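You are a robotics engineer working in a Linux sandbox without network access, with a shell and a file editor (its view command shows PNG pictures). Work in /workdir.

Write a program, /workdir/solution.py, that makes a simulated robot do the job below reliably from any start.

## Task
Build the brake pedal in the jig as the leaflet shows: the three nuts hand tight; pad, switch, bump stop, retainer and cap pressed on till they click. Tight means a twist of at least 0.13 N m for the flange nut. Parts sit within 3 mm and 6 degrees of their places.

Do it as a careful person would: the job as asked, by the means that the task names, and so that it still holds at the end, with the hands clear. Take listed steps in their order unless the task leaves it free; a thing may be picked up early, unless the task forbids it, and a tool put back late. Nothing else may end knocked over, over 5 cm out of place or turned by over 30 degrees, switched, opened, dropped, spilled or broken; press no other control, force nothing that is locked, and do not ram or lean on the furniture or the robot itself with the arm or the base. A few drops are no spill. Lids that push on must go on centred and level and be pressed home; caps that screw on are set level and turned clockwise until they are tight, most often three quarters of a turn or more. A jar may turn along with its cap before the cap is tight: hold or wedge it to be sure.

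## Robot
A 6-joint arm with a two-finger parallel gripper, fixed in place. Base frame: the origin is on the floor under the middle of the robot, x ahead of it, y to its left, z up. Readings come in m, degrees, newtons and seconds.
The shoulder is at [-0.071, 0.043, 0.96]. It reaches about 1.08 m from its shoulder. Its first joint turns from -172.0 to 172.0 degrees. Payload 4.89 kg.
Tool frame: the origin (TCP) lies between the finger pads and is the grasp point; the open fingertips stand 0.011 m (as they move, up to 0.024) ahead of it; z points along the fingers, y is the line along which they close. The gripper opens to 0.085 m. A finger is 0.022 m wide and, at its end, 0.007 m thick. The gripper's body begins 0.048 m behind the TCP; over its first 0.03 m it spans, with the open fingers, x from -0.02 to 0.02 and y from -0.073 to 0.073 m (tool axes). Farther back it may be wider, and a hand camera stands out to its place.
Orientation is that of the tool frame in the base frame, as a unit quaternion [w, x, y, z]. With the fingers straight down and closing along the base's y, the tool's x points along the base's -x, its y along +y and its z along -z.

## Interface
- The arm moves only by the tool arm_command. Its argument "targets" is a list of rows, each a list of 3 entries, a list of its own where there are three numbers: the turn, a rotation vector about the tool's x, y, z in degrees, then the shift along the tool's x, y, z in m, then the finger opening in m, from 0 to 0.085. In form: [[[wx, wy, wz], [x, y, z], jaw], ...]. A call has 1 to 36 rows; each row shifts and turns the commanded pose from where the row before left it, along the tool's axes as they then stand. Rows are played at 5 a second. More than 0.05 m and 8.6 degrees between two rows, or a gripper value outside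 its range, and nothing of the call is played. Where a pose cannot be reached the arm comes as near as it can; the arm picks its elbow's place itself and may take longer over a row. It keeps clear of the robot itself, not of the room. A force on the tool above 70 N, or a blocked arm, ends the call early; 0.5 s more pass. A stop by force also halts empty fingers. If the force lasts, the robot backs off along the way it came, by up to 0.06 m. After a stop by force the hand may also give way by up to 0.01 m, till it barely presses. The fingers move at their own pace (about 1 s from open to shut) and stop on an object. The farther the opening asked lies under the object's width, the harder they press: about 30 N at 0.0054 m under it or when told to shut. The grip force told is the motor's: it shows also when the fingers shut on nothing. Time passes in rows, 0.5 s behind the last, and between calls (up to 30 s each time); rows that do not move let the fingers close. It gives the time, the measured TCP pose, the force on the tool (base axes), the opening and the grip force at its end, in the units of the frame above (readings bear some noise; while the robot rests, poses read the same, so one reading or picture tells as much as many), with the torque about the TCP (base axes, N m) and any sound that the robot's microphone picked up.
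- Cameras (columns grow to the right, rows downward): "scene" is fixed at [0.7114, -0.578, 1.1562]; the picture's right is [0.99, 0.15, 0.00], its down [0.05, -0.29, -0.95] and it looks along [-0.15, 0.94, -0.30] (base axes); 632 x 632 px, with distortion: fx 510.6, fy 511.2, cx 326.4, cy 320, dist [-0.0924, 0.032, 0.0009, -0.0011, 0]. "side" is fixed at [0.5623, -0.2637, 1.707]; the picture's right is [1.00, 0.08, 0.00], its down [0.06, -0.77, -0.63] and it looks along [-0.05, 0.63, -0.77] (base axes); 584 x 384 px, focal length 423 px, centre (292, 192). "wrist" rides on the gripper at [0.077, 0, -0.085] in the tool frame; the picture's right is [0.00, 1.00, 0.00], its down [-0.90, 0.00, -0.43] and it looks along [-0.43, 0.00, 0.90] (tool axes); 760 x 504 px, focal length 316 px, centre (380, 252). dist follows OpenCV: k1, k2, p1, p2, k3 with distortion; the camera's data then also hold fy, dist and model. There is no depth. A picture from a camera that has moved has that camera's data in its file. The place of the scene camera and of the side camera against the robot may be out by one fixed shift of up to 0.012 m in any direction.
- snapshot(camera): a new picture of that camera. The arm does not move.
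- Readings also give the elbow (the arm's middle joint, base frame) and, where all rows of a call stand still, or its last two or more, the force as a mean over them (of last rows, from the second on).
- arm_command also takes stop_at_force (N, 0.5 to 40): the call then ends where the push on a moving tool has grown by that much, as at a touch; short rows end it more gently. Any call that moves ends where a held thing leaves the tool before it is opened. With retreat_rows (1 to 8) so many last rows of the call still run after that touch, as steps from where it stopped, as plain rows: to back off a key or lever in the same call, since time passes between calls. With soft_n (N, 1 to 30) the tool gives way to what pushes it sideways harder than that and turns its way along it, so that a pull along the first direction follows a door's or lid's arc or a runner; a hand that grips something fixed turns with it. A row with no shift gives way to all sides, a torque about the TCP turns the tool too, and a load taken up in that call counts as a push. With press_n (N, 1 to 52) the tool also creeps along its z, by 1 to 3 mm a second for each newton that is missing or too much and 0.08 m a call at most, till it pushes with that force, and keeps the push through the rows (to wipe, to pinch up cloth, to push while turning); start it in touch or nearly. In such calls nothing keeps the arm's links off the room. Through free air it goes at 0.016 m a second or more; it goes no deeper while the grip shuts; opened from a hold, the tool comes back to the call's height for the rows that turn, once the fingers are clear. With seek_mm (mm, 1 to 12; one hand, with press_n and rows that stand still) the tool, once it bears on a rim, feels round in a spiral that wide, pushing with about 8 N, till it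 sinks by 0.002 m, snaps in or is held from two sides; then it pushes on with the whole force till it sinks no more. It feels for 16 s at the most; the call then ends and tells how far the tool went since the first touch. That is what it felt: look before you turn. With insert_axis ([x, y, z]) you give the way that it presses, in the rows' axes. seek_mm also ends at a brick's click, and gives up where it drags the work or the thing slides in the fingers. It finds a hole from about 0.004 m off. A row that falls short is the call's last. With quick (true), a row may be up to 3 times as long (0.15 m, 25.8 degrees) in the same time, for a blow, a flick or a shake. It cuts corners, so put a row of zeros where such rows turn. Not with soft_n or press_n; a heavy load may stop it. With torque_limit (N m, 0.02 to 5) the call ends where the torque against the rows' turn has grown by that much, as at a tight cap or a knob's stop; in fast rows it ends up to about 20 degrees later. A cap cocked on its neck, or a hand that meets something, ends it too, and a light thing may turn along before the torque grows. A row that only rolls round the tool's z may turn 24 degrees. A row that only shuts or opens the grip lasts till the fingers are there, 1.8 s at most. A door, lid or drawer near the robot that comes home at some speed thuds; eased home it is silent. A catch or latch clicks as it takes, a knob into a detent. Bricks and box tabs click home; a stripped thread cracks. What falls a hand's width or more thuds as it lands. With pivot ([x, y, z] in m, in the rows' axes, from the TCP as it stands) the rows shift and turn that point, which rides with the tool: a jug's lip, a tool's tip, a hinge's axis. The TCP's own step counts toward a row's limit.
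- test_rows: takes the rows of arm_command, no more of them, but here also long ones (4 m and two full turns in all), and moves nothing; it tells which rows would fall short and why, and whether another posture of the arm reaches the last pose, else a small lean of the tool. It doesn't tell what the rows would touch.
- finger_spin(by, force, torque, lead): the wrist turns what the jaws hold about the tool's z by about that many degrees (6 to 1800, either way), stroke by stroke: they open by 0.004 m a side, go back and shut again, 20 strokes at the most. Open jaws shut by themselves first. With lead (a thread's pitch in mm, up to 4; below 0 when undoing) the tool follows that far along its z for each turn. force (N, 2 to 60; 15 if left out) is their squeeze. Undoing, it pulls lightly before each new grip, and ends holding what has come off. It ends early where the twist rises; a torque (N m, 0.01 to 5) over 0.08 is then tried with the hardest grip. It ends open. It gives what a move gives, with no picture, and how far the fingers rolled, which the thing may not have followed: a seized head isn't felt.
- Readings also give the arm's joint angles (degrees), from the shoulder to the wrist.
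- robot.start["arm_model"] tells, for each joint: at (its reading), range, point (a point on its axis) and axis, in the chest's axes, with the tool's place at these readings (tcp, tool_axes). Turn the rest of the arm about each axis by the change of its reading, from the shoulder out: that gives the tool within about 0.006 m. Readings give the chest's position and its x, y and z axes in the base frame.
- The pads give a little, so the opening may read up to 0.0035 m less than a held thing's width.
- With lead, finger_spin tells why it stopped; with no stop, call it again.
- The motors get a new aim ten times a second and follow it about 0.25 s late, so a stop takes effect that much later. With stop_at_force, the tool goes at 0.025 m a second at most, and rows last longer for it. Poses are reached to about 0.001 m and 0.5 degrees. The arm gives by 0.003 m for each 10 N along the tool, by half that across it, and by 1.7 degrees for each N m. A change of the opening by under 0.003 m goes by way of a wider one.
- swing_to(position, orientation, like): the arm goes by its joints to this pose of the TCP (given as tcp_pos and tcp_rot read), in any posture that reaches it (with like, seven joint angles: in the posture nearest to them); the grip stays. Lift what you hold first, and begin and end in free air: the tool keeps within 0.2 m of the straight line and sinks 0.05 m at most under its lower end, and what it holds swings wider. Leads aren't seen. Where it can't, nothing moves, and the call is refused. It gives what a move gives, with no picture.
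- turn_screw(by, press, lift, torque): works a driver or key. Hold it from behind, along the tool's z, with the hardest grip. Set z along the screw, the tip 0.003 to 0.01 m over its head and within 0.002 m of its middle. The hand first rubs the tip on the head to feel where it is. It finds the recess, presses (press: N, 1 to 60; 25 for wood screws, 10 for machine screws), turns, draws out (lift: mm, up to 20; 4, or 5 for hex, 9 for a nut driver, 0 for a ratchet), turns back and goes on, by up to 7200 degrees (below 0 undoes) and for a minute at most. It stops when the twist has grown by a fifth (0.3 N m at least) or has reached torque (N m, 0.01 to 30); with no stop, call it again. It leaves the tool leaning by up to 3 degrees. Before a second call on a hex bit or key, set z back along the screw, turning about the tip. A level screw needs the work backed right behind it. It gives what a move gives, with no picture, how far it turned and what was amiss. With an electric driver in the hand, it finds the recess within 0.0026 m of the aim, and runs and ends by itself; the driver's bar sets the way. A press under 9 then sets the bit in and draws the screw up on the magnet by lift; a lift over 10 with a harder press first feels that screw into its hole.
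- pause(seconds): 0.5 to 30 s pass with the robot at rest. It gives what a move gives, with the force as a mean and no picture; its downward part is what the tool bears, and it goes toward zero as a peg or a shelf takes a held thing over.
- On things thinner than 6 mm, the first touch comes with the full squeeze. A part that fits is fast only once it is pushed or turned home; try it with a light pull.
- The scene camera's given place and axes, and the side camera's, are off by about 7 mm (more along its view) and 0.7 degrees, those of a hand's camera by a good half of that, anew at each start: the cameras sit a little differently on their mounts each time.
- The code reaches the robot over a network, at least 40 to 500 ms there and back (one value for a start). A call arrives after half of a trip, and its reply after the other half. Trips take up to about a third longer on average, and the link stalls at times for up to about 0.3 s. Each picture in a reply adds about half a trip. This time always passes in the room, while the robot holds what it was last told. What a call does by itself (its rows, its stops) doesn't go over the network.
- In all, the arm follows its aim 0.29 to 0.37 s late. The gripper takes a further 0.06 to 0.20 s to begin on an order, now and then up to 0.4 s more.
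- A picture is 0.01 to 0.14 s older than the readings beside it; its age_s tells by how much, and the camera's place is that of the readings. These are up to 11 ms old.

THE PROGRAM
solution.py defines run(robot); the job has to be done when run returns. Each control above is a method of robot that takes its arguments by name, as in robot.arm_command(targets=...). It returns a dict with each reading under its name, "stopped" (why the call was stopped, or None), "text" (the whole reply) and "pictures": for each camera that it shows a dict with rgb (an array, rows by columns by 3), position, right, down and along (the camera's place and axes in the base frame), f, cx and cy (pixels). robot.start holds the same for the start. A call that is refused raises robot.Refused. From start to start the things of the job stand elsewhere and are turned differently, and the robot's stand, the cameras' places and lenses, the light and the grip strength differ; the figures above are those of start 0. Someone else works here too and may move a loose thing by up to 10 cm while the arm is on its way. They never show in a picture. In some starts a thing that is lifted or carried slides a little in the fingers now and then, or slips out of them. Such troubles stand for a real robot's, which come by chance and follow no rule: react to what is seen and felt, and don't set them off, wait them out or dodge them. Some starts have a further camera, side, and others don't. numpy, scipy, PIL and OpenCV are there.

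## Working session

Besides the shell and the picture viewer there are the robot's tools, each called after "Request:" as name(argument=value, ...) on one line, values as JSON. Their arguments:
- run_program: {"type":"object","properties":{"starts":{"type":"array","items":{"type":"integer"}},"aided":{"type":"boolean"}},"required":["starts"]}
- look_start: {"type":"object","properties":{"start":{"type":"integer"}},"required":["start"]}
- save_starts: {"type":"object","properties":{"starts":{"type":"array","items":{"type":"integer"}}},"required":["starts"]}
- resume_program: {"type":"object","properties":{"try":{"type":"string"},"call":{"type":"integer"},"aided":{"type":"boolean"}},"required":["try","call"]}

Start 0 reads:
clock: 0.0
tcp_pos: [0.0913, 0.5274, 1.0804]
tcp_rot: [0.0, 0.0, 1.0, 0.0]
wrist_force: [0.5, -0.3, -0.2]
ft_torque: [-0.01, 0.02, -0.01]
grip_width: 0.0851
grip_force: 0.1
joint angles: [71.9, 3.2, 0.0, 95.9, 99.1, 90.0, 71.9]
elbow: [0.0636, 0.0259, 1.3811]
chest position: [0.0, 0.0, 0.9601]
chest axes: [[1.0, 0.0, 0.0], [0.0, 1.0, 0.0], [0.0, 0.0, 1.0]]
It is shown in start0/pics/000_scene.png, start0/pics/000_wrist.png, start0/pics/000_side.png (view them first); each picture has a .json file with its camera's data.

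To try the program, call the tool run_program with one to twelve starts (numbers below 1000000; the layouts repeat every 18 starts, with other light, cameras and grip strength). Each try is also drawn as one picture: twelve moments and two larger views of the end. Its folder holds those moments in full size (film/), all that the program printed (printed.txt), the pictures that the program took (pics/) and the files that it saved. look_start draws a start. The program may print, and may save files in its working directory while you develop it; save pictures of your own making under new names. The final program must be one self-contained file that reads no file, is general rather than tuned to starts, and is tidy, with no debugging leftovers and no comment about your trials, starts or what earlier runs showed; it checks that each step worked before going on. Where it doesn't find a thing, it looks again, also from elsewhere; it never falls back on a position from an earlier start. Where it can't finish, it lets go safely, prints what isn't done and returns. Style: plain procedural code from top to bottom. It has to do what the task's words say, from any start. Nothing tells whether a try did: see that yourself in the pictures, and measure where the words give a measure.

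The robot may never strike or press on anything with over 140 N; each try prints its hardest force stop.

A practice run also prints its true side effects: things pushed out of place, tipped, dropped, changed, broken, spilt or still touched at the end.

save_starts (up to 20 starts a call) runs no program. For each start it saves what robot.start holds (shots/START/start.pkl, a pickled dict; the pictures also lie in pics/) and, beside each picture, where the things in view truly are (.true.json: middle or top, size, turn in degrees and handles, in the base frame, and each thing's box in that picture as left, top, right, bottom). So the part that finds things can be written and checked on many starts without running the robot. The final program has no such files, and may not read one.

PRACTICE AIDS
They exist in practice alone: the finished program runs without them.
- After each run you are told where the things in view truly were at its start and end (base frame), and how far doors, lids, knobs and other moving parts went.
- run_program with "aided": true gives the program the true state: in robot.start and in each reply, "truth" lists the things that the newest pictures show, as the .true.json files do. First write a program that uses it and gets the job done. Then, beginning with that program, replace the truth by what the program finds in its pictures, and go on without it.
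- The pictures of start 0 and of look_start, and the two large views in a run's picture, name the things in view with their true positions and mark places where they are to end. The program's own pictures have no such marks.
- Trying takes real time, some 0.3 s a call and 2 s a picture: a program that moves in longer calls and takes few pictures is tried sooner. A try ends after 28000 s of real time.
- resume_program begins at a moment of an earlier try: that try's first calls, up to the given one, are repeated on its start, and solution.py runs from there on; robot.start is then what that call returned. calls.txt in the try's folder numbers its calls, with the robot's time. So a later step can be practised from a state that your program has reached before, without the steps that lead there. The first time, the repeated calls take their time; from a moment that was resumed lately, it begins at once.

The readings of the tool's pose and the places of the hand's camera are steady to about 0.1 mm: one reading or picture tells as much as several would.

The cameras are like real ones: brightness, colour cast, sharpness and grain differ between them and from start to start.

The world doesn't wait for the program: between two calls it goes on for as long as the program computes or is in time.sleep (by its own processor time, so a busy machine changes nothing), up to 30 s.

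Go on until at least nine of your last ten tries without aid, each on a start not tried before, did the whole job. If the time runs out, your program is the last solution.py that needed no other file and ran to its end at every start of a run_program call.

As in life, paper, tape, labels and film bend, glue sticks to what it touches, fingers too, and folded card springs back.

```bash
cd /workdir; ls -laR . | head -50; cat start0/pics/*.json; nproc; free -g; python3 -c "import cv2, scipy, numpy, sys; print(cv2.__version__, scipy.__version__, numpy.__version__, sys.version)"
```

```text
.:
total 16
drwxr-xr-x  4 agent agent 4096 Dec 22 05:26 .
drwxr-xr-x 22 root  root  4096 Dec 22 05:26 ..
drwxr-xr-x  2 agent agent 4096 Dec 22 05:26 pics
drwxr-xr-x  3 agent agent 4096 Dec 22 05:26 start0

./pics:
total 8
drwxr-xr-x 2 agent agent 4096 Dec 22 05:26 .
drwxr-xr-x 4 agent agent 4096 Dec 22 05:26 ..

./start0:
total 12
drwxr-xr-x 3 agent agent 4096 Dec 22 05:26 .
drwxr-xr-x 4 agent agent 4096 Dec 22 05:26 ..
drwxr-xr-x 2 agent agent 4096 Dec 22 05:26 pics

./start0/pics:
total 1336
drwxr-xr-x 2 agent agent   4096 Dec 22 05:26 .
drwxr-xr-x 3 agent agent   4096 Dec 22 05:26 ..
-rw-r--r-- 1 agent agent    274 Jan  1  1970 000_scene.json
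-rw-r--r-- 1 agent agent 528400 Jan  1  1970 000_scene.png
-rw-r--r-- 1 agent agent    196 Jan  1  1970 000_side.json
-rw-r--r-- 1 agent agent 338756 Jan  1  1970 000_side.png
-rw-r--r-- 1 agent agent    191 Jan  1  1970 000_wrist.json
-rw-r--r-- 1 agent agent 474794 Jan  1  1970 000_wrist.png
{"position": [0.7114, -0.578, 1.1562], "right": [0.9884, 0.1522, 0.0], "down": [0.0452, -0.2933, -0.9549], "along": [-0.1453, 0.9438, -0.2968], "f": 510.6, "cx": 326.4, "cy": 320.0, "fy": 511.2, "dist": [-0.0924, 0.032, 0.0009, -0.0011, 0], "model": "radial", "age_s": 0.03}{"position": [0.5623, -0.2637, 1.707], "right": [0.9969, 0.0785, 0.0], "down": [0.0607, -0.771, -0.6339], "along": [-0.0498, 0.6319, -0.7734], "f": 423.3, "cx": 292.0, "cy": 192.0, "age_s": 0.045}{"position": [0.0154, 0.5271, 1.1645], "right": [0.0013, 1.0, 0.0009], "down": [0.9028, -0.0016, 0.43], "along": [0.43, 0.0002, -0.9028], "f": 315.8, "cx": 380.0, "cy": 252.0, "age_s": 0.053}2
               total        used        free      shared  buff/cache   available
Mem:               3           0           3           0           0           3
Swap:              0           0           0
4.12.0 1.16.1 2.3.5 3.13.15 (main, Aug  5 2026, 12:25:43) [GCC 15.3.0]
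```

View /workdir/start0/pics/000_scene.png

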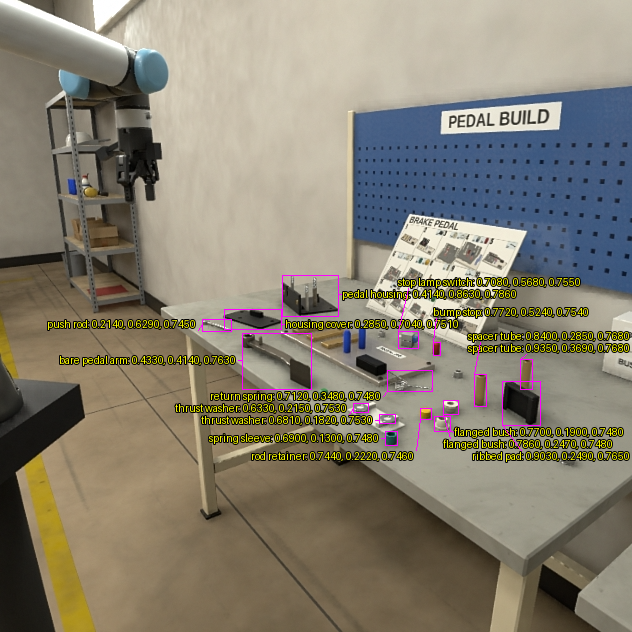

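View /workdir/start0/pics/000_wrist.png

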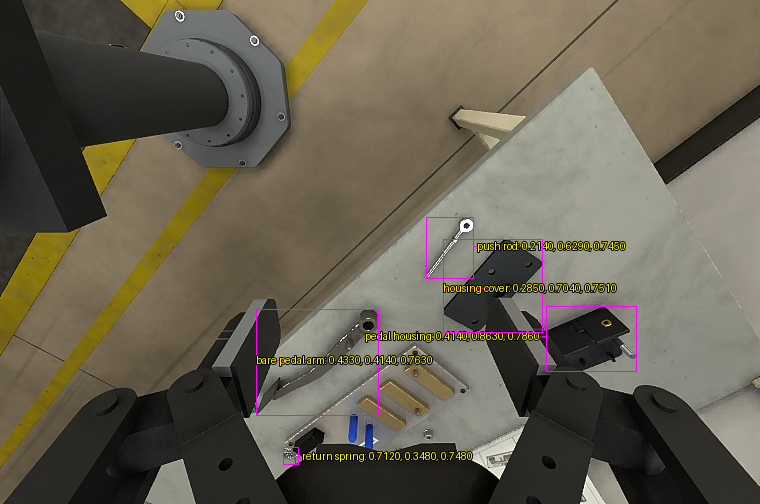

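View /workdir/start0/pics/000_side.png

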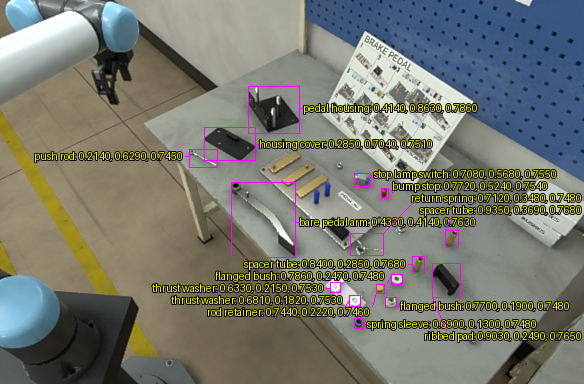

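Request:
save_starts(starts=[0,1,2,3,4,5,6,7,8,9,10,11,12,13,14,15,16,17])

```text
shots/0: start.pkl, pics/000_scene.true.json, pics/000_wrist.true.json, pics/000_side.true.json
shots/1: start.pkl, pics/000_scene.true.json, pics/000_wrist.true.json, pics/000_side.true.json
shots/2: start.pkl, 
shots/3: start.pkl, pics/000_scene.true.json, pics/000_wrist.true.json, pics/000_side.true.json
shots/4: start.pkl, pics/000_scene.true.json, pics/000_wrist.true.json, pics/000_side.true.json
shots/5: start.pkl, 
shots/6: start.pkl, 
shots/7: start.pkl, pics/000_scene.true.json, pics/000_wrist.true.json, pics/000_side.true.json
shots/8: start.pkl, pics/000_scene.true.json, pics/000_wrist.true.json, pics/000_side.true.json
shots/9: start.pkl, pics/000_scene.true.json, pics/000_wrist.true.json, pics/000_side.true.json
shots/10: start.pkl, pics/000_scene.true.json, pics/000_wrist.true.json, pics/000_side.true.json
shots/11: start.pkl, 
shots/12: start.pkl, pics/000_scene.true.json, pics/000_wrist.true.json, pics/000_side.true.json
shots/13: start.pkl, 
shots/14: start.pkl, pics/000_scene.true.json, pics/000_wrist.true.json, pics/000_side.true.json
shots/15: start.pkl, pics/000_scene.true.json, pics/000_wrist.true.json, pics/000_side.true.json
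shots/16: start.pkl, pics/000_scene.true.json, pics/000_wrist.true.json, pics/000_side.true.json
shots/17: start.pkl, pics/000_scene.true.json, pics/000_wrist.true.json, pics/000_side.true.json
```

```bash
cd /workdir; ls -R shots/0 shots/2; cat shots/0/pics/000_scene.true.json; echo; python3 -c "
import pickle
d=pickle.load(open('shots/0/start.pkl','rb'))
for k,v in d.items():
    if k=='pictures':
        for c,p in v.items(): print(c,{a:(b if a!='rgb' else b.shape) for a,b in p.items()})
    else: print(k,':',v)
"
```

```text
shots/0:
pics
start.pkl

shots/0/pics:
000_scene.json
000_scene.png
000_scene.true.json
000_side.json
000_side.png
000_side.true.json
000_wrist.json
000_wrist.png
000_wrist.true.json

shots/2:
pics
start.pkl

shots/2/pics:
000_scene.json
000_scene.png
000_side.json
000_side.png
000_wrist.json
000_wrist.png
{"time_s": 0.0, "things": [{"name": "pedal housing", "centre": [0.414, 0.863, 0.786], "size": [0.16, 0.121, 0.092], "yaw": 121.0, "tilt": 0, "foot_top_z": [0.74, 0.831], "box": [282, 275, 338, 316]}, {"name": "bare pedal arm", "centre": [0.433, 0.414, 0.763], "size": [0.291, 0.059, 0.046], "yaw": -39.0, "tilt": 0, "foot_top_z": [0.74, 0.786], "box": [242, 333, 311, 389]}, {"name": "thrust washer", "centre": [0.633, 0.215, 0.753], "size": [0.026, 0.025, 0.002], "yaw": -43.0, "tilt": 0, "foot_top_z": [0.752, 0.754], "box": [353, 403, 368, 412]}, {"name": "flanged bush", "centre": [0.77, 0.19, 0.748], "size": [0.026, 0.025, 0.016], "yaw": 48.0, "tilt": 0, "foot_top_z": [0.74, 0.756], "box": [434, 416, 450, 431]}, {"name": "spacer tube", "centre": [0.935, 0.369, 0.768], "size": [0.017, 0.016, 0.056], "yaw": -79.0, "tilt": 0, "foot_top_z": [0.74, 0.795], "box": [520, 359, 532, 389]}, {"name": "thrust washer", "centre": [0.681, 0.182, 0.753], "size":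 [0.026, 0.025, 0.002], "yaw": -45.0, "tilt": 0, "foot_top_z": [0.752, 0.754], "box": [379, 414, 395, 423]}, {"name": "flanged bush", "centre": [0.786, 0.247, 0.748], "size": [0.026, 0.025, 0.016], "yaw": -53.0, "tilt": 180, "foot_top_z": [0.74, 0.756], "box": [443, 400, 458, 414]}, {"name": "spacer tube", "centre": [0.84, 0.285, 0.768], "size": [0.017, 0.016, 0.056], "yaw": -38.0, "tilt": 0, "foot_top_z": [0.74, 0.795], "box": [474, 374, 486, 406]}, {"name": "push rod", "centre": [0.214, 0.629, 0.745], "size": [0.02, 0.11, 0.01], "yaw": -120.0, "tilt": 1, "foot_top_z": [0.739, 0.75], "box": [202, 319, 231, 331]}, {"name": "spring sleeve", "centre": [0.69, 0.13, 0.748], "size": [0.018, 0.017, 0.015], "yaw": 46.0, "tilt": 0, "foot_top_z": [0.74, 0.755], "box": [385, 431, 397, 445]}, {"name": "return spring", "centre": [0.712, 0.348, 0.748], "size": [0.097, 0.064, 0.014], "yaw": -4.0, "tilt": 1, "foot_top_z": [0.74, 0.756], "box": [387, 370, 432, 391]}, {"name": "housing cover", "centre": [0.285, 0.704, 0.751], "size": [0.16, 0.078, 0.022], "yaw": -32.0, "tilt": 0, "foot_top_z": [0.74, 0.762], "box": [224, 309, 281, 329]}, {"name": "ribbed pad", "centre": [0.903, 0.249, 0.765], "size": [0.068, 0.017, 0.05], "yaw": 122.0, "tilt": 0, "foot_top_z": [0.74, 0.79], "box": [502, 381, 540, 425]}, {"name": "rod retainer", "centre": [0.744, 0.222, 0.746], "size": [0.018, 0.018, 0.013], "yaw": -158.0, "tilt": 0, "foot_top_z": [0.74, 0.753], "box": [420, 408, 431, 419]}, {"name": "bump stop", "centre": [0.772, 0.524, 0.754], "size": [0.016, 0.016, 0.028], "yaw": 81.0, "tilt": 0, "foot_top_z": [0.74, 0.768], "box": [433, 342, 440, 355]}, {"name": "stop lamp switch", "centre": [0.708, 0.568, 0.755], "size": [0.02, 0.046, 0.03], "yaw": 72.0, "tilt": 0, "foot_top_z": [0.74, 0.77], "box":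 [398, 331, 418, 348]}]}
stopped : None
text : clock: 0.0
tcp_pos: [0.0913, 0.5274, 1.0804]
tcp_rot: [0.0, 0.0, 1.0, 0.0]
wrist_force: [0.5, -0.3, -0.2]
ft_torque: [-0.01, 0.02, -0.01]
grip_width: 0.0851
grip_force: 0.1
joint angles: [71.9, 3.2, 0.0, 95.9, 99.1, 90.0, 71.9]
elbow: [0.0636, 0.0259, 1.3811]
chest position: [0.0, 0.0, 0.9601]
chest axes: [[1.0, 0.0, 0.0], [0.0, 1.0, 0.0], [0.0, 0.0, 1.0]]
clock : 0.0
tcp_pos : [0.0913, 0.5274, 1.0804]
tcp_rot : [0.0, 0.0, 1.0, 0.0]
wrist_force : [0.5, -0.3, -0.2]
ft_torque : [-0.01, 0.02, -0.01]
grip_width : 0.0851
grip_force : 0.1
joint angles : [71.9, 3.2, 0.0, 95.9, 99.1, 90.0, 71.9]
elbow : [0.0636, 0.0259, 1.3811]
chest position : [0.0, 0.0, 0.9601]
chest axes : [[1.0, 0.0, 0.0], [0.0, 1.0, 0.0], [0.0, 0.0, 1.0]]
scene {'position': array([ 0.7114, -0.578 ,  1.1562]), 'right': array([0.9884, 0.1522, 0.    ]), 'down': array([ 0.0452, -0.2933, -0.9549]), 'along': array([-0.1453,  0.9438, -0.2968]), 'f': 510.6, 'cx': 326.4, 'cy': 320.0, 'fy': 511.2, 'dist': array([-0.0924,  0.032 ,  0.0009, -0.0011,  0.    ]), 'model': 'radial', 'age_s': 0.03, 'rgb': (632, 632, 3)}
wrist {'position': array([0.0154, 0.5271, 1.1645]), 'right': array([1.3e-03, 1.0e+00, 9.0e-04]), 'down': array([ 0.9028, -0.0016,  0.43  ]), 'along': array([ 4.300e-01,  2.000e-04, -9.028e-01]), 'f': 315.8, 'cx': 380.0, 'cy': 252.0, 'age_s': 0.053, 'rgb': (504, 760, 3)}
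side {'position': array([ 0.5623, -0.2637,  1.707 ]), 'right': array([0.9969, 0.0785, 0.    ]), 'down': array([ 0.0607, -0.771 , -0.6339]), 'along': array([-0.0498,  0.6319, -0.7734]), 'f': 423.3, 'cx': 292.0, 'cy': 192.0, 'age_s': 0.045, 'rgb': (384, 584, 3)}
arm_model : {'at': [71.93, 3.21, 0.0, 95.89, 99.1, 90.0, 71.93], 'range': [[-170.0, 170.0], [-95.0, 112.0], [0.0, 0.0], [2.0, 164.0], [-66.0, 273.0], [-170.0, 170.0], [-175.0, 175.0]], 'point': [[0.06, 0.0, 0.0], [-0.0712, 0.0428, 0.0], [-0.0712, 0.0428, 0.0], [0.0607, 0.0248, 0.4243], [0.1808, 0.3928, 0.3623], [0.0601, 0.4322, 0.3623], [0.0911, 0.5273, 0.2623]], 'axis': [[0.0, 0.0, 1.0], [-0.9507, 0.3102, 0.0], [0.0, 0.0, 0.0], [-0.9507, 0.3102, 0.0], [0.9507, -0.3102, 0.0], [-0.3102, -0.9507, 0.0], [0.0, 0.0, -1.0]], 'slides': [False, False, False, False, False, False, False], 'tcp': [0.0911, 0.5273, 0.1203], 'tool_axes': [[-1.0, 0.0, 0.0], [0.0, 1.0, 0.0], [0.0, 0.0, -1.0]]}
```

```bash
cd /workdir; python3 -c "
from PIL import Image
W=Image.new('RGB',(632*3,632*2))
for i in range(6):
    W.paste(Image.open(f'shots/{i}/pics/000_scene.png'),((i%3)*632,(i//3)*632))
W.save('m.png')
"; python3 -c "
import json,glob
for s in range(18):
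    import os
    th={}
    for f in glob.glob(f'/workdir/shots/{s}/pics/*.true.json'):
        for t in json.load(open(f))['things']:
            th[(t['name'],tuple(t['centre']))]=t
    print('---',s, os.listdir(f'/workdir/shots/{s}/pics'))
    if s in (1,3,4):
      for k in sorted(th): t=th[k]; print(t['name'],t['centre'],t['size'],t['yaw'],t['tilt'])
"
```

```text
--- 0 ['000_wrist.true.json', '000_scene.png', '000_side.true.json', '000_wrist.json', '000_scene.json', '000_scene.true.json', '000_wrist.png', '000_side.json', '000_side.png']
--- 1 ['000_wrist.true.json', '000_scene.png', '000_side.true.json', '000_wrist.json', '000_scene.json', '000_scene.true.json', '000_wrist.png', '000_side.json', '000_side.png']
bare pedal arm [0.323, 0.549, 0.763] [0.291, 0.059, 0.046] -49.0 0
bump stop [0.633, 0.351, 0.754] [0.016, 0.016, 0.028] -170.0 0
flanged bush [0.774, 0.336, 0.748] [0.026, 0.025, 0.016] -26.0 180
flanged bush [0.986, 0.456, 0.748] [0.026, 0.025, 0.016] -44.0 0
housing cover [0.238, 0.91, 0.751] [0.16, 0.078, 0.022] -72.0 0
pedal housing [0.389, 0.993, 0.786] [0.16, 0.121, 0.092] 132.0 0
push rod [0.169, 0.804, 0.745] [0.02, 0.11, 0.01] -165.0 1
return spring [0.832, 0.439, 0.747] [0.097, 0.064, 0.014] 86.0 0
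ribbed pad [0.837, 0.581, 0.765] [0.068, 0.017, 0.05] 129.0 0
rod retainer [0.656, 0.309, 0.746] [0.018, 0.018, 0.013] 44.0 0
spacer tube [0.448, 0.421, 0.768] [0.017, 0.016, 0.056] -116.0 0
spacer tube [0.777, 0.27, 0.768] [0.017, 0.016, 0.056] 58.0 0
spring sleeve [0.623, 0.7, 0.748] [0.018, 0.017, 0.015] 75.0 0
stop lamp switch [0.736, 0.587, 0.755] [0.02, 0.046, 0.03] -129.0 0
thrust washer [0.567, 0.288, 0.753] [0.026, 0.025, 0.002] -37.0 0
thrust washer [0.61, 0.252, 0.753] [0.026, 0.025, 0.002] -45.0 0
--- 2 ['000_scene.png', '000_wrist.json', '000_scene.json', '000_wrist.png', '000_side.json', '000_side.png']
--- 3 ['000_wrist.true.json', '000_scene.png', '000_side.true.json', '000_wrist.json', '000_scene.json', '000_scene.true.json', '000_wrist.png', '000_side.json', '000_side.png']
bare pedal arm [0.454, 0.178, 0.763] [0.291, 0.059, 0.046] -64.0 0
bump stop [0.599, -0.14, 0.754] [0.016, 0.016, 0.028] -148.0 0
flanged bush [0.535, -0.183, 0.748] [0.026, 0.025, 0.016] -104.0 180
flanged bush [0.813, -0.262, 0.748] [0.026, 0.025, 0.016] 30.0 0
housing cover [0.59, 0.467, 0.751] [0.16, 0.078, 0.022] -115.0 0
pedal housing [0.823, 0.424, 0.786] [0.16, 0.121, 0.092] -39.0 0
push rod [0.446, 0.47, 0.745] [0.02, 0.11, 0.01] -173.0 1
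return spring [0.66, -0.329, 0.747] [0.097, 0.064, 0.014] 117.0 0
ribbed pad [0.815, -0.169, 0.765] [0.068, 0.017, 0.05] 159.0 0
rod retainer [0.773, -0.005, 0.746] [0.018, 0.018, 0.013] 51.0 0
spacer tube [0.524, -0.293, 0.768] [0.017, 0.016, 0.056] 103.0 0
spacer tube [0.795, -0.106, 0.768] [0.017, 0.016, 0.056] -11.0 0
spring sleeve [0.588, -0.217, 0.748] [0.018, 0.017, 0.015] -69.0 0
stop lamp switch [0.749, -0.246, 0.755] [0.02, 0.046, 0.03] -165.0 0
thrust washer [0.45, -0.205, 0.753] [0.026, 0.025, 0.002] -98.0 0
thrust washer [0.46, -0.145, 0.753] [0.026, 0.025, 0.002] -90.0 0
--- 4 ['000_wrist.true.json', '000_scene.png', '000_side.true.json', '000_wrist.json', '000_scene.json', '000_scene.true.json', '000_wrist.png', '000_side.json', '000_side.png']
bare pedal arm [0.327, 0.377, 0.763] [0.291, 0.059, 0.046] -37.0 0
bump stop [0.617, 0.218, 0.754] [0.016, 0.016, 0.028] -135.0 0
flanged bush [0.589, 0.171, 0.748] [0.026, 0.025, 0.016] -75.0 180
flanged bush [0.613, 0.032, 0.748] [0.026, 0.025, 0.016] 121.0 0
housing cover [0.09, 0.663, 0.751] [0.16, 0.078, 0.022] -53.0 0
pedal housing [0.347, 0.691, 0.786] [0.16, 0.121, 0.092] -172.0 0
push rod [0.074, 0.56, 0.745] [0.02, 0.11, 0.01] -134.0 1
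return spring [0.796, 0.176, 0.747] [0.097, 0.064, 0.014] -146.0 0
ribbed pad [0.625, 0.292, 0.765] [0.068, 0.017, 0.05] 137.0 0
rod retainer [0.526, 0.2, 0.746] [0.018, 0.018, 0.013] -79.0 0
spacer tube [0.507, 0.063, 0.768] [0.017, 0.016, 0.056] 125.0 0
spacer tube [0.638, 0.066, 0.768] [0.017, 0.016, 0.056] -60.0 0
spring sleeve [0.594, 0.247, 0.748] [0.018, 0.017, 0.015] -72.0 0
stop lamp switch [0.675, 0.347, 0.755] [0.02, 0.046, 0.03] 80.0 0
thrust washer [0.506, 0.159, 0.753] [0.026, 0.025, 0.002] -43.0 0
thrust washer [0.542, 0.116, 0.753] [0.026, 0.025, 0.002] -31.0 0
--- 5 ['000_scene.png', '000_wrist.json', '000_scene.json', '000_wrist.png', '000_side.json', '000_side.png']
--- 6 ['000_scene.png', '000_wrist.json', '000_scene.json', '000_wrist.png', '000_side.json', '000_side.png']
--- 7 ['000_wrist.true.json', '000_scene.png', '000_side.true.json', '000_wrist.json', '000_scene.json', '000_scene.true.json', '000_wrist.png', '000_side.json', '000_side.png']
--- 8 ['000_wrist.true.json', '000_scene.png', '000_side.true.json', '000_wrist.json', '000_scene.json', '000_scene.true.json', '000_wrist.png', '000_side.json', '000_side.png']
--- 9 ['000_wrist.true.json', '000_scene.png', '000_side.true.json', '000_wrist.json', '000_scene.json', '000_scene.true.json', '000_wrist.png', '000_side.json', '000_side.png']
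--- 10 ['000_wrist.true.json', '000_scene.png', '000_side.true.json', '000_wrist.json', '000_scene.json', '000_scene.true.json', '000_wrist.png', '000_side.json', '000_side.png']
--- 11 ['000_scene.png', '000_wrist.json', '000_scene.json', '000_wrist.png', '000_side.json', '000_side.png']
--- 12 ['000_wrist.true.json', '000_scene.png', '000_side.true.json', '000_wrist.json', '000_scene.json', '000_scene.true.json', '000_wrist.png', '000_side.json', '000_side.png']
--- 13 ['000_scene.png', '000_wrist.json', '000_scene.json', '000_wrist.png', '000_side.json', '000_side.png']
--- 14 ['000_wrist.true.json', '000_scene.png', '000_side.true.json', '000_wrist.json', '000_scene.json', '000_scene.true.json', '000_wrist.png', '000_side.json', '000_side.png']
--- 15 ['000_wrist.true.json', '000_scene.png', '000_side.true.json', '000_wrist.json', '000_scene.json', '000_scene.true.json', '000_wrist.png', '000_side.json', '000_side.png']
--- 16 ['000_wrist.true.json', '000_scene.png', '000_side.true.json', '000_wrist.json', '000_scene.json', '000_scene.true.json', '000_wrist.png', '000_side.json', '000_side.png']
--- 17 ['000_wrist.true.json', '000_scene.png', '000_side.true.json', '000_wrist.json', '000_scene.json', '000_scene.true.json', '000_wrist.png', '000_side.json', '000_side.png']
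```

View /workdir/m.png

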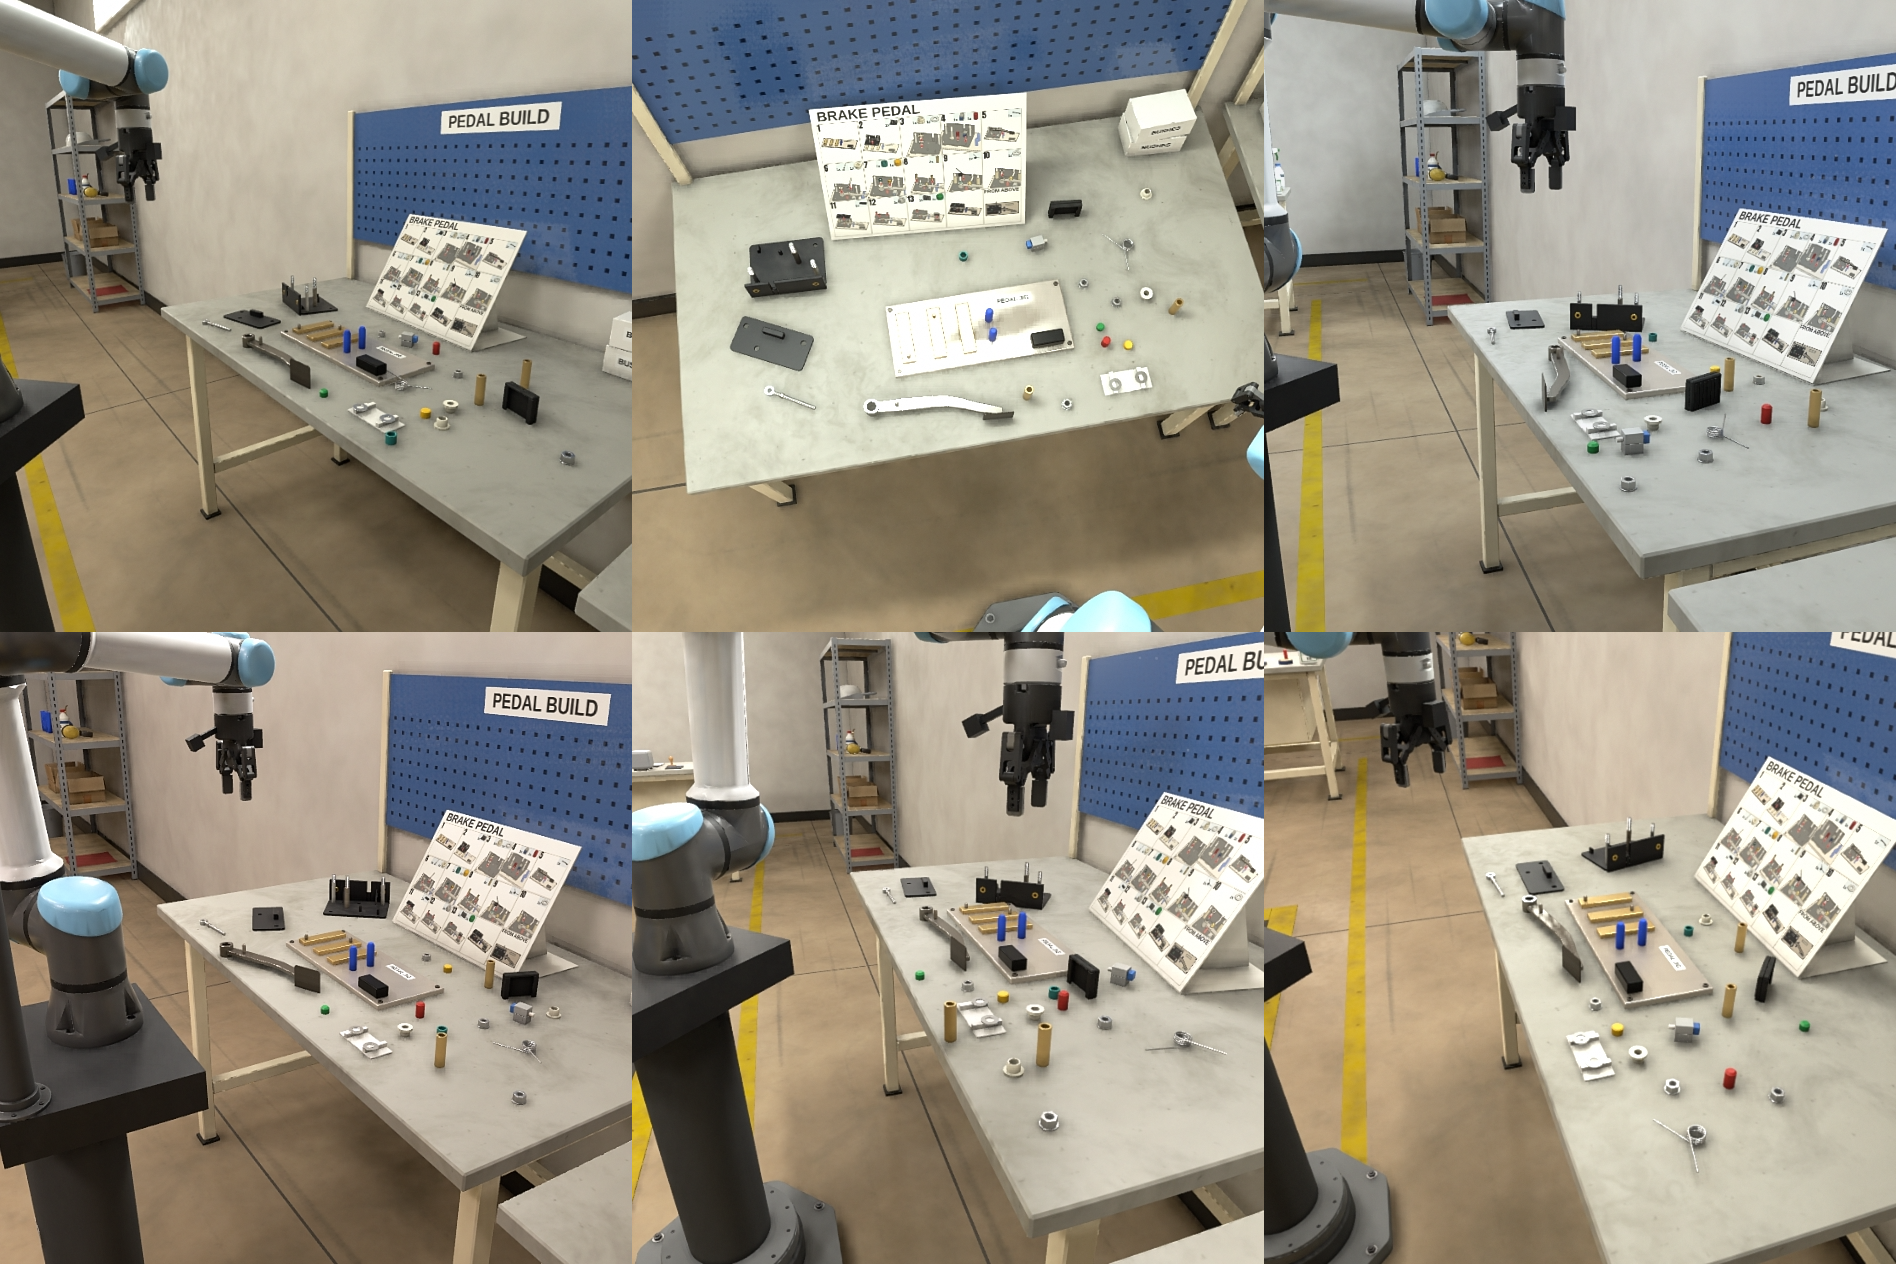

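Request:
look_start(start=1)

```text
clock: 0.0
tcp_pos: [0.5577, 0.0561, 1.0191]
tcp_rot: [0.0, 0.0, 1.0, 0.0]
wrist_force: [-0.5, -0.9, -0.6]
ft_torque: [0.02, -0.02, -0.04]
grip_width: 0.0849
grip_force: 0.1
joint angles: [-9.1, 1.4, 0.0, 107.0, 108.4, 90.0, -9.1]
elbow: [0.0713, 0.0032, 1.3855]
chest position: [-0.0001, -0.0, 0.9601]
chest axes: [[1.0, 0.0, 0.0], [0.0, 1.0, 0.0], [0.0, 0.0, 1.0]]
pictures: runs/002_start1/pics/000_scene.png, runs/002_start1/pics/000_wrist.png, runs/002_start1/pics/000_side.png
```

```bash
cd /workdir; python3 -c "
import pickle
for s in range(18):
    d=pickle.load(open(f'shots/{s}/start.pkl','rb'))
    print(s,d['tcp_pos'],d['tcp_rot'],d['joint angles'],d['chest position'],d['arm_model']['point'][0])
    for c,p in d['pictures'].items(): print('    ',c,p['position'],p['along'].round(2),p['f'],p['cx'],p['cy'],p['rgb'].shape,p.get('dist'),p.get('model'))
"
```

```text
0 [0.0913, 0.5274, 1.0804] [0.0, 0.0, 1.0, 0.0] [71.9, 3.2, 0.0, 95.9, 99.1, 90.0, 71.9] [0.0, 0.0, 0.9601] [0.06, 0.0, 0.0]
     scene [ 0.7114 -0.578   1.1562] [-0.15  0.94 -0.3 ] 510.6 326.4 320.0 (632, 632, 3) [-0.0924  0.032   0.0009 -0.0011  0.    ] radial
     wrist [0.0154 0.5271 1.1645] [ 0.43  0.   -0.9 ] 315.8 380.0 252.0 (504, 760, 3) None None
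     side [ 0.5623 -0.2637  1.707 ] [-0.05  0.63 -0.77] 423.3 292.0 192.0 (384, 584, 3) None None
1 [0.5577, 0.0561, 1.0191] [0.0, 0.0, 1.0, 0.0] [-9.1, 1.4, 0.0, 107.0, 108.4, 90.0, -9.1] [-0.0001, -0.0, 0.9601] [0.06, 0.0, 0.0]
     scene [0.0557 0.3206 2.2293] [ 0.28  0.2  -0.94] 758.4 326.4 320.0 (632, 632, 3) [-0.0924  0.032   0.0009 -0.0011  0.    ] radial
     wrist [0.4818 0.0571 1.1032] [ 0.43 -0.   -0.9 ] 315.8 380.0 252.0 (504, 760, 3) None None
     side [ 0.6303 -0.0203  1.7513] [-0.13  0.55 -0.82] 410.2 292.0 192.0 (384, 584, 3) None None
2 [0.4401, 0.3223, 1.0815] [0.0, 0.0, 1.0, 0.0] [24.7, -1.0, 0.0, 99.9, 99.0, 90.0, 24.7] [0.0, 0.0001, 0.9599] [0.06, 0.0, 0.0]
     scene [ 1.0168 -0.7164  1.1511] [-0.41  0.88 -0.24] 738.7 326.4 320.0 (632, 632, 3) [-0.0924  0.032   0.0009 -0.0011  0.    ] radial
     wrist [0.3643 0.3222 1.1659] [ 0.43  0.   -0.9 ] 315.8 380.0 252.0 (504, 760, 3) None None
     side [-0.3257  0.8011  1.3808] [ 0.75 -0.3  -0.59] 442.0 292.0 192.0 (384, 584, 3) None None
3 [0.4385, 0.2786, 1.0952] [0.001, 0.001, 1.0, 0.0] [19.8, -5.3, 0.0, 102.0, 96.8, 90.0, 19.8] [0.0001, -0.0001, 0.96] [0.06, 0.0, 0.0]
     scene [-0.1359 -1.0668  1.3426] [ 0.47  0.81 -0.37] 722.2 326.4 320.0 (632, 632, 3) [-0.0924  0.032   0.0009 -0.0011  0.    ] radial
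     wrist [0.3609 0.2797 1.1794] [ 0.43  0.   -0.9 ] 315.8 380.0 252.0 (504, 760, 3) None None
     side [-0.0817 -0.7022  1.8944] [ 0.47  0.51 -0.72] 527.5 292.0 192.0 (384, 584, 3) None None
4 [0.5429, 0.2232, 1.0383] [0.0, 0.0, 1.0, 0.0] [10.2, 4.9, 0.0, 100.3, 105.2, 90.0, 10.2] [0.0001, -0.0001, 0.96] [0.06, 0.0, 0.0]
     scene [ 0.8127 -0.496   1.1452] [-0.42  0.82 -0.39] 551.6 326.4 320.0 (632, 632, 3) [-0.0924  0.032   0.0009 -0.0011  0.    ] radial
     wrist [0.4664 0.2241 1.1228] [ 0.43 -0.   -0.9 ] 315.8 380.0 252.0 (504, 760, 3) None None
     side [-0.4214  0.7581  1.9093] [ 0.57 -0.2  -0.79] 527.5 292.0 192.0 (384, 584, 3) None None
5 [0.2695, 0.3554, 1.0433] [-0.001, 0.0, 1.0, 0.0] [40.5, -12.4, 0.0, 115.6, 103.2, 90.0, 40.4] [-0.0, -0.0001, 0.96] [0.06, 0.0, 0.0]
     scene [ 1.014  -0.4441  1.3402] [-0.4   0.75 -0.53] 633.3 326.4 320.0 (632, 632, 3) [-0.0924  0.032   0.0009 -0.0011  0.    ] radial
     wrist [0.1925 0.3558 1.1278] [ 0.43 -0.   -0.9 ] 315.8 380.0 252.0 (504, 760, 3) None None
     side [-0.5927  0.7784  1.5786] [ 0.83 -0.15 -0.53] 527.5 292.0 192.0 (384, 584, 3) None None
6 [0.5754, 0.2856, 1.0523] [0.0, 0.0, 1.0, 0.0] [15.9, 12.2, 0.0, 89.7, 102.0, 90.0, 15.8] [0.0001, 0.0001, 0.9601] [0.06, 0.0, 0.0]
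     scene [ 0.8092 -0.5174  1.1793] [-0.26  0.9  -0.35] 522.7 326.4 320.0 (632, 632, 3) [-0.0924  0.032   0.0009 -0.0011  0.    ] radial
     wrist [0.4996 0.285  1.1363] [ 0.43 -0.   -0.9 ] 315.8 380.0 252.0 (504, 760, 3) None None
     side [-0.2938  0.784   1.5256] [ 0.73 -0.16 -0.66] 458.3 292.0 192.0 (384, 584, 3) None None
7 [0.4286, 0.3721, 1.0741] [0.0, 0.0, 1.0, 0.0] [30.4, 2.7, 0.0, 97.3, 100.0, 90.0, 30.4] [0.0001, 0.0, 0.9601] [0.06, 0.0, 0.0]
     scene [ 0.8504 -0.3406  1.2789] [-0.3   0.83 -0.47] 523.3 326.4 320.0 (632, 632, 3) [-0.0924  0.032   0.0009 -0.0011  0.    ] radial
     wrist [0.3528 0.3729 1.1583] [ 0.43 -0.   -0.9 ] 315.8 380.0 252.0 (504, 760, 3) None None
     side [-0.3358  0.7517  1.4504] [ 0.8  -0.06 -0.6 ] 452.5 292.0 192.0 (384, 584, 3) None None
8 [0.0588, 0.5906, 1.0019] [0.0, 0.0, 1.0, 0.0] [77.0, 14.2, 0.0, 94.8, 109.0, 90.0, 77.0] [-0.0, -0.0001, 0.9599] [0.06, 0.0, 0.0]
     scene [ 0.4036 -0.9014  1.2308] [ 0.    0.96 -0.27] 628.6 326.4 320.0 (632, 632, 3) [-0.0924  0.032   0.0009 -0.0011  0.    ] radial
     wrist [-0.0183  0.5918  1.0861] [ 0.43 -0.   -0.9 ] 315.8 380.0 252.0 (504, 760, 3) None None
     side [ 0.3836 -0.4268  1.9827] [ 0.09  0.59 -0.8 ] 527.5 292.0 192.0 (384, 584, 3) None None
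9 [0.5255, 0.1951, 1.1089] [0.0, 0.0, 1.0, 0.0] [7.4, -0.5, 0.0, 95.5, 95.0, 90.0, 7.4] [0.0, 0.0, 0.9599] [0.06, 0.0, 0.0]
     scene [ 0.7352 -0.4086  1.2216] [-0.3   0.86 -0.41] 598.5 326.4 320.0 (632, 632, 3) [-0.0924  0.032   0.0009 -0.0011  0.    ] radial
     wrist [0.4474 0.1953 1.1929] [ 0.43  0.   -0.9 ] 315.8 380.0 252.0 (504, 760, 3) None None
     side [-0.3452  0.7345  1.4212] [ 0.79 -0.16 -0.59] 479.7 292.0 192.0 (384, 584, 3) None None
10 [0.3618, 0.2451, 1.0527] [0.0, 0.0, 1.0, 0.0] [18.9, -16.4, 0.0, 117.1, 100.7, 90.0, 18.9] [0.0, 0.0001, 0.9599] [0.06, 0.0, 0.0]
     scene [ 0.389  -0.593   1.2797] [ 0.15  0.9  -0.42] 566.1 326.4 320.0 (632, 632, 3) [-0.0924  0.032   0.0009 -0.0011  0.    ] radial
     wrist [0.2843 0.2443 1.1369] [ 0.43  0.   -0.9 ] 315.8 380.0 252.0 (504, 760, 3) None None
     side [-0.2963  0.4764  1.578 ] [ 0.7  -0.12 -0.7 ] 411.3 292.0 192.0 (384, 584, 3) None None
11 [0.1292, 0.4716, 1.0591] [0.0, 0.0, 1.0, 0.0] [65.3, -3.5, 0.0, 105.7, 102.3, 90.0, 65.3] [0.0, -0.0001, 0.96] [0.06, 0.0, 0.0]
     scene [ 0.6836 -0.437   1.3302] [-0.23  0.83 -0.51] 545.2 326.4 320.0 (632, 632, 3) [-0.0924  0.032   0.0009 -0.0011  0.    ] radial
     wrist [0.0515 0.472  1.1434] [ 0.43  0.   -0.9 ] 315.8 380.0 252.0 (504, 760, 3) None None
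     side [-0.2004  0.8663  1.6124] [ 0.58 -0.29 -0.76] 493.3 292.0 192.0 (384, 584, 3) None None
12 [0.5345, 0.1692, 1.0231] [0.0, 0.0, 1.0, 0.0] [4.2, 1.7, 0.0, 106.1, 107.8, 90.0, 4.2] [-0.0, -0.0, 0.9601] [0.06, 0.0, 0.0]
     scene [ 0.6255 -0.9581  1.2397] [-0.07  0.96 -0.28] 697.2 326.4 320.0 (632, 632, 3) [-0.0924  0.032   0.0009 -0.0011  0.    ] radial
     wrist [0.4586 0.1688 1.1073] [ 0.43  0.   -0.9 ] 315.8 380.0 252.0 (504, 760, 3) None None
     side [-0.375   0.4647  1.4223] [ 0.83 -0.03 -0.56] 458.7 292.0 192.0 (384, 584, 3) None None
13 [0.3305, 0.2991, 1.0425] [0.0, 0.0, 1.0, 0.0] [28.5, -13.8, 0.0, 116.8, 103.0, 90.0, 28.5] [-0.0, -0.0, 0.96] [0.06, 0.0, 0.0]
     scene [ 0.7744 -0.5168  1.123 ] [-0.31  0.9  -0.3 ] 544.5 326.4 320.0 (632, 632, 3) [-0.0924  0.032   0.0009 -0.0011  0.    ] radial
     wrist [0.2536 0.3    1.1268] [ 0.43 -0.   -0.9 ] 315.8 380.0 252.0 (504, 760, 3) None None
     side [ 0.6029 -0.2028  1.7086] [-0.1   0.55 -0.83] 378.1 292.0 192.0 (384, 584, 3) None None
14 [0.4524, 0.2127, 1.0567] [0.0, 0.0, 1.0, 0.0] [11.0, -7.8, 0.0, 109.9, 102.1, 90.0, 11.0] [-0.0001, -0.0, 0.96] [0.06, 0.0, 0.0]
     scene [ 0.8219 -0.422   1.2344] [-0.32  0.83 -0.45] 571.7 326.4 320.0 (632, 632, 3) [-0.0924  0.032   0.0009 -0.0011  0.    ] radial
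     wrist [0.3763 0.2124 1.1407] [ 0.43 -0.   -0.9 ] 315.8 380.0 252.0 (504, 760, 3) None None
     side [-0.137   0.8651  1.5769] [ 0.54 -0.34 -0.77] 389.0 292.0 192.0 (384, 584, 3) None None
15 [0.4373, -0.0128, 1.0124] [0.001, -0.001, 1.0, -0.001] [-22.7, -16.8, 0.0, 123.5, 106.8, 90.0, -22.8] [0.0, 0.0, 0.9602] [0.06, 0.0, 0.0]
     scene [ 0.9669 -0.4345  1.1132] [-0.41  0.87 -0.28] 491.6 326.4 320.0 (632, 632, 3) [-0.0924  0.032   0.0009 -0.0011  0.    ] radial
     wrist [ 0.3611 -0.0131  1.0965] [ 0.43 -0.   -0.9 ] 315.8 380.0 252.0 (504, 760, 3) None None
     side [-0.3245  0.5206  1.4427] [ 0.81 -0.06 -0.58] 454.8 292.0 192.0 (384, 584, 3) None None
16 [0.2373, 0.4957, 1.0588] [0.0, 0.0, 1.0, 0.0] [55.6, 3.5, 0.0, 98.7, 102.3, 90.0, 55.6] [0.0001, -0.0, 0.96] [0.06, 0.0, 0.0]
     scene [-0.7174  0.6113  1.4314] [ 0.9  -0.01 -0.43] 736.4 326.4 320.0 (632, 632, 3) [-0.0924  0.032   0.0009 -0.0011  0.    ] radial
     wrist [0.1599 0.4952 1.143 ] [ 0.43 -0.   -0.9 ] 315.8 380.0 252.0 (504, 760, 3) None None
     side [ 0.9655 -0.5027  1.6767] [-0.33  0.72 -0.61] 527.5 292.0 192.0 (384, 584, 3) None None
17 [0.2908, 0.3566, 1.0639] [0.0, -0.001, 1.0, 0.0] [38.7, -11.2, 0.0, 111.6, 100.5, 90.0, 38.6] [0.0, 0.0, 0.9601] [0.06, 0.0, 0.0]
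     scene [ 0.8838 -0.5308  1.3335] [-0.39  0.75 -0.53] 635.4 326.4 320.0 (632, 632, 3) [-0.0924  0.032   0.0009 -0.0011  0.    ] radial
     wrist [0.2143 0.3575 1.1479] [ 0.43  0.   -0.9 ] 315.8 380.0 252.0 (504, 760, 3) None None
     side [ 0.97   -0.0291  1.7463] [-0.5   0.2  -0.85] 380.2 292.0 192.0 (384, 584, 3) None None
```

View /workdir/runs/002_start1/pics/000_scene.png

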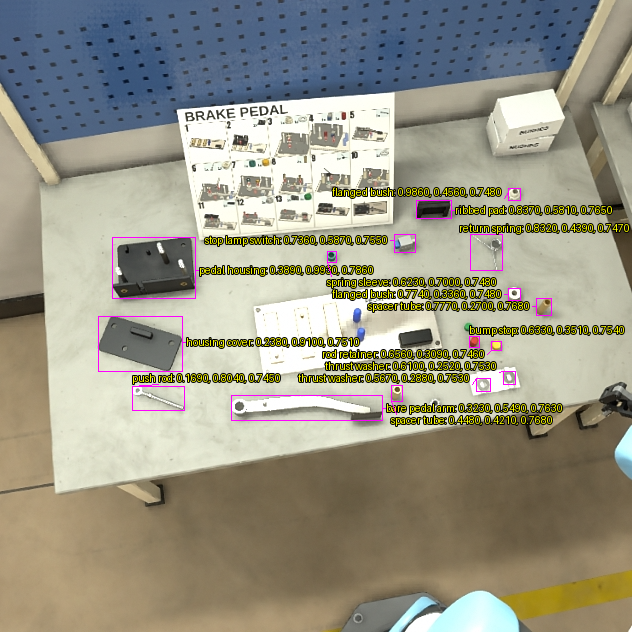

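```bash
cd /workdir; python3 -c "
from PIL import Image
im=Image.open('shots/1/pics/000_scene.png').crop((20,80,620,460)).resize((1800,1140),Image.LANCZOS); im.save('m.png')
"
```

```text
(no output)
```

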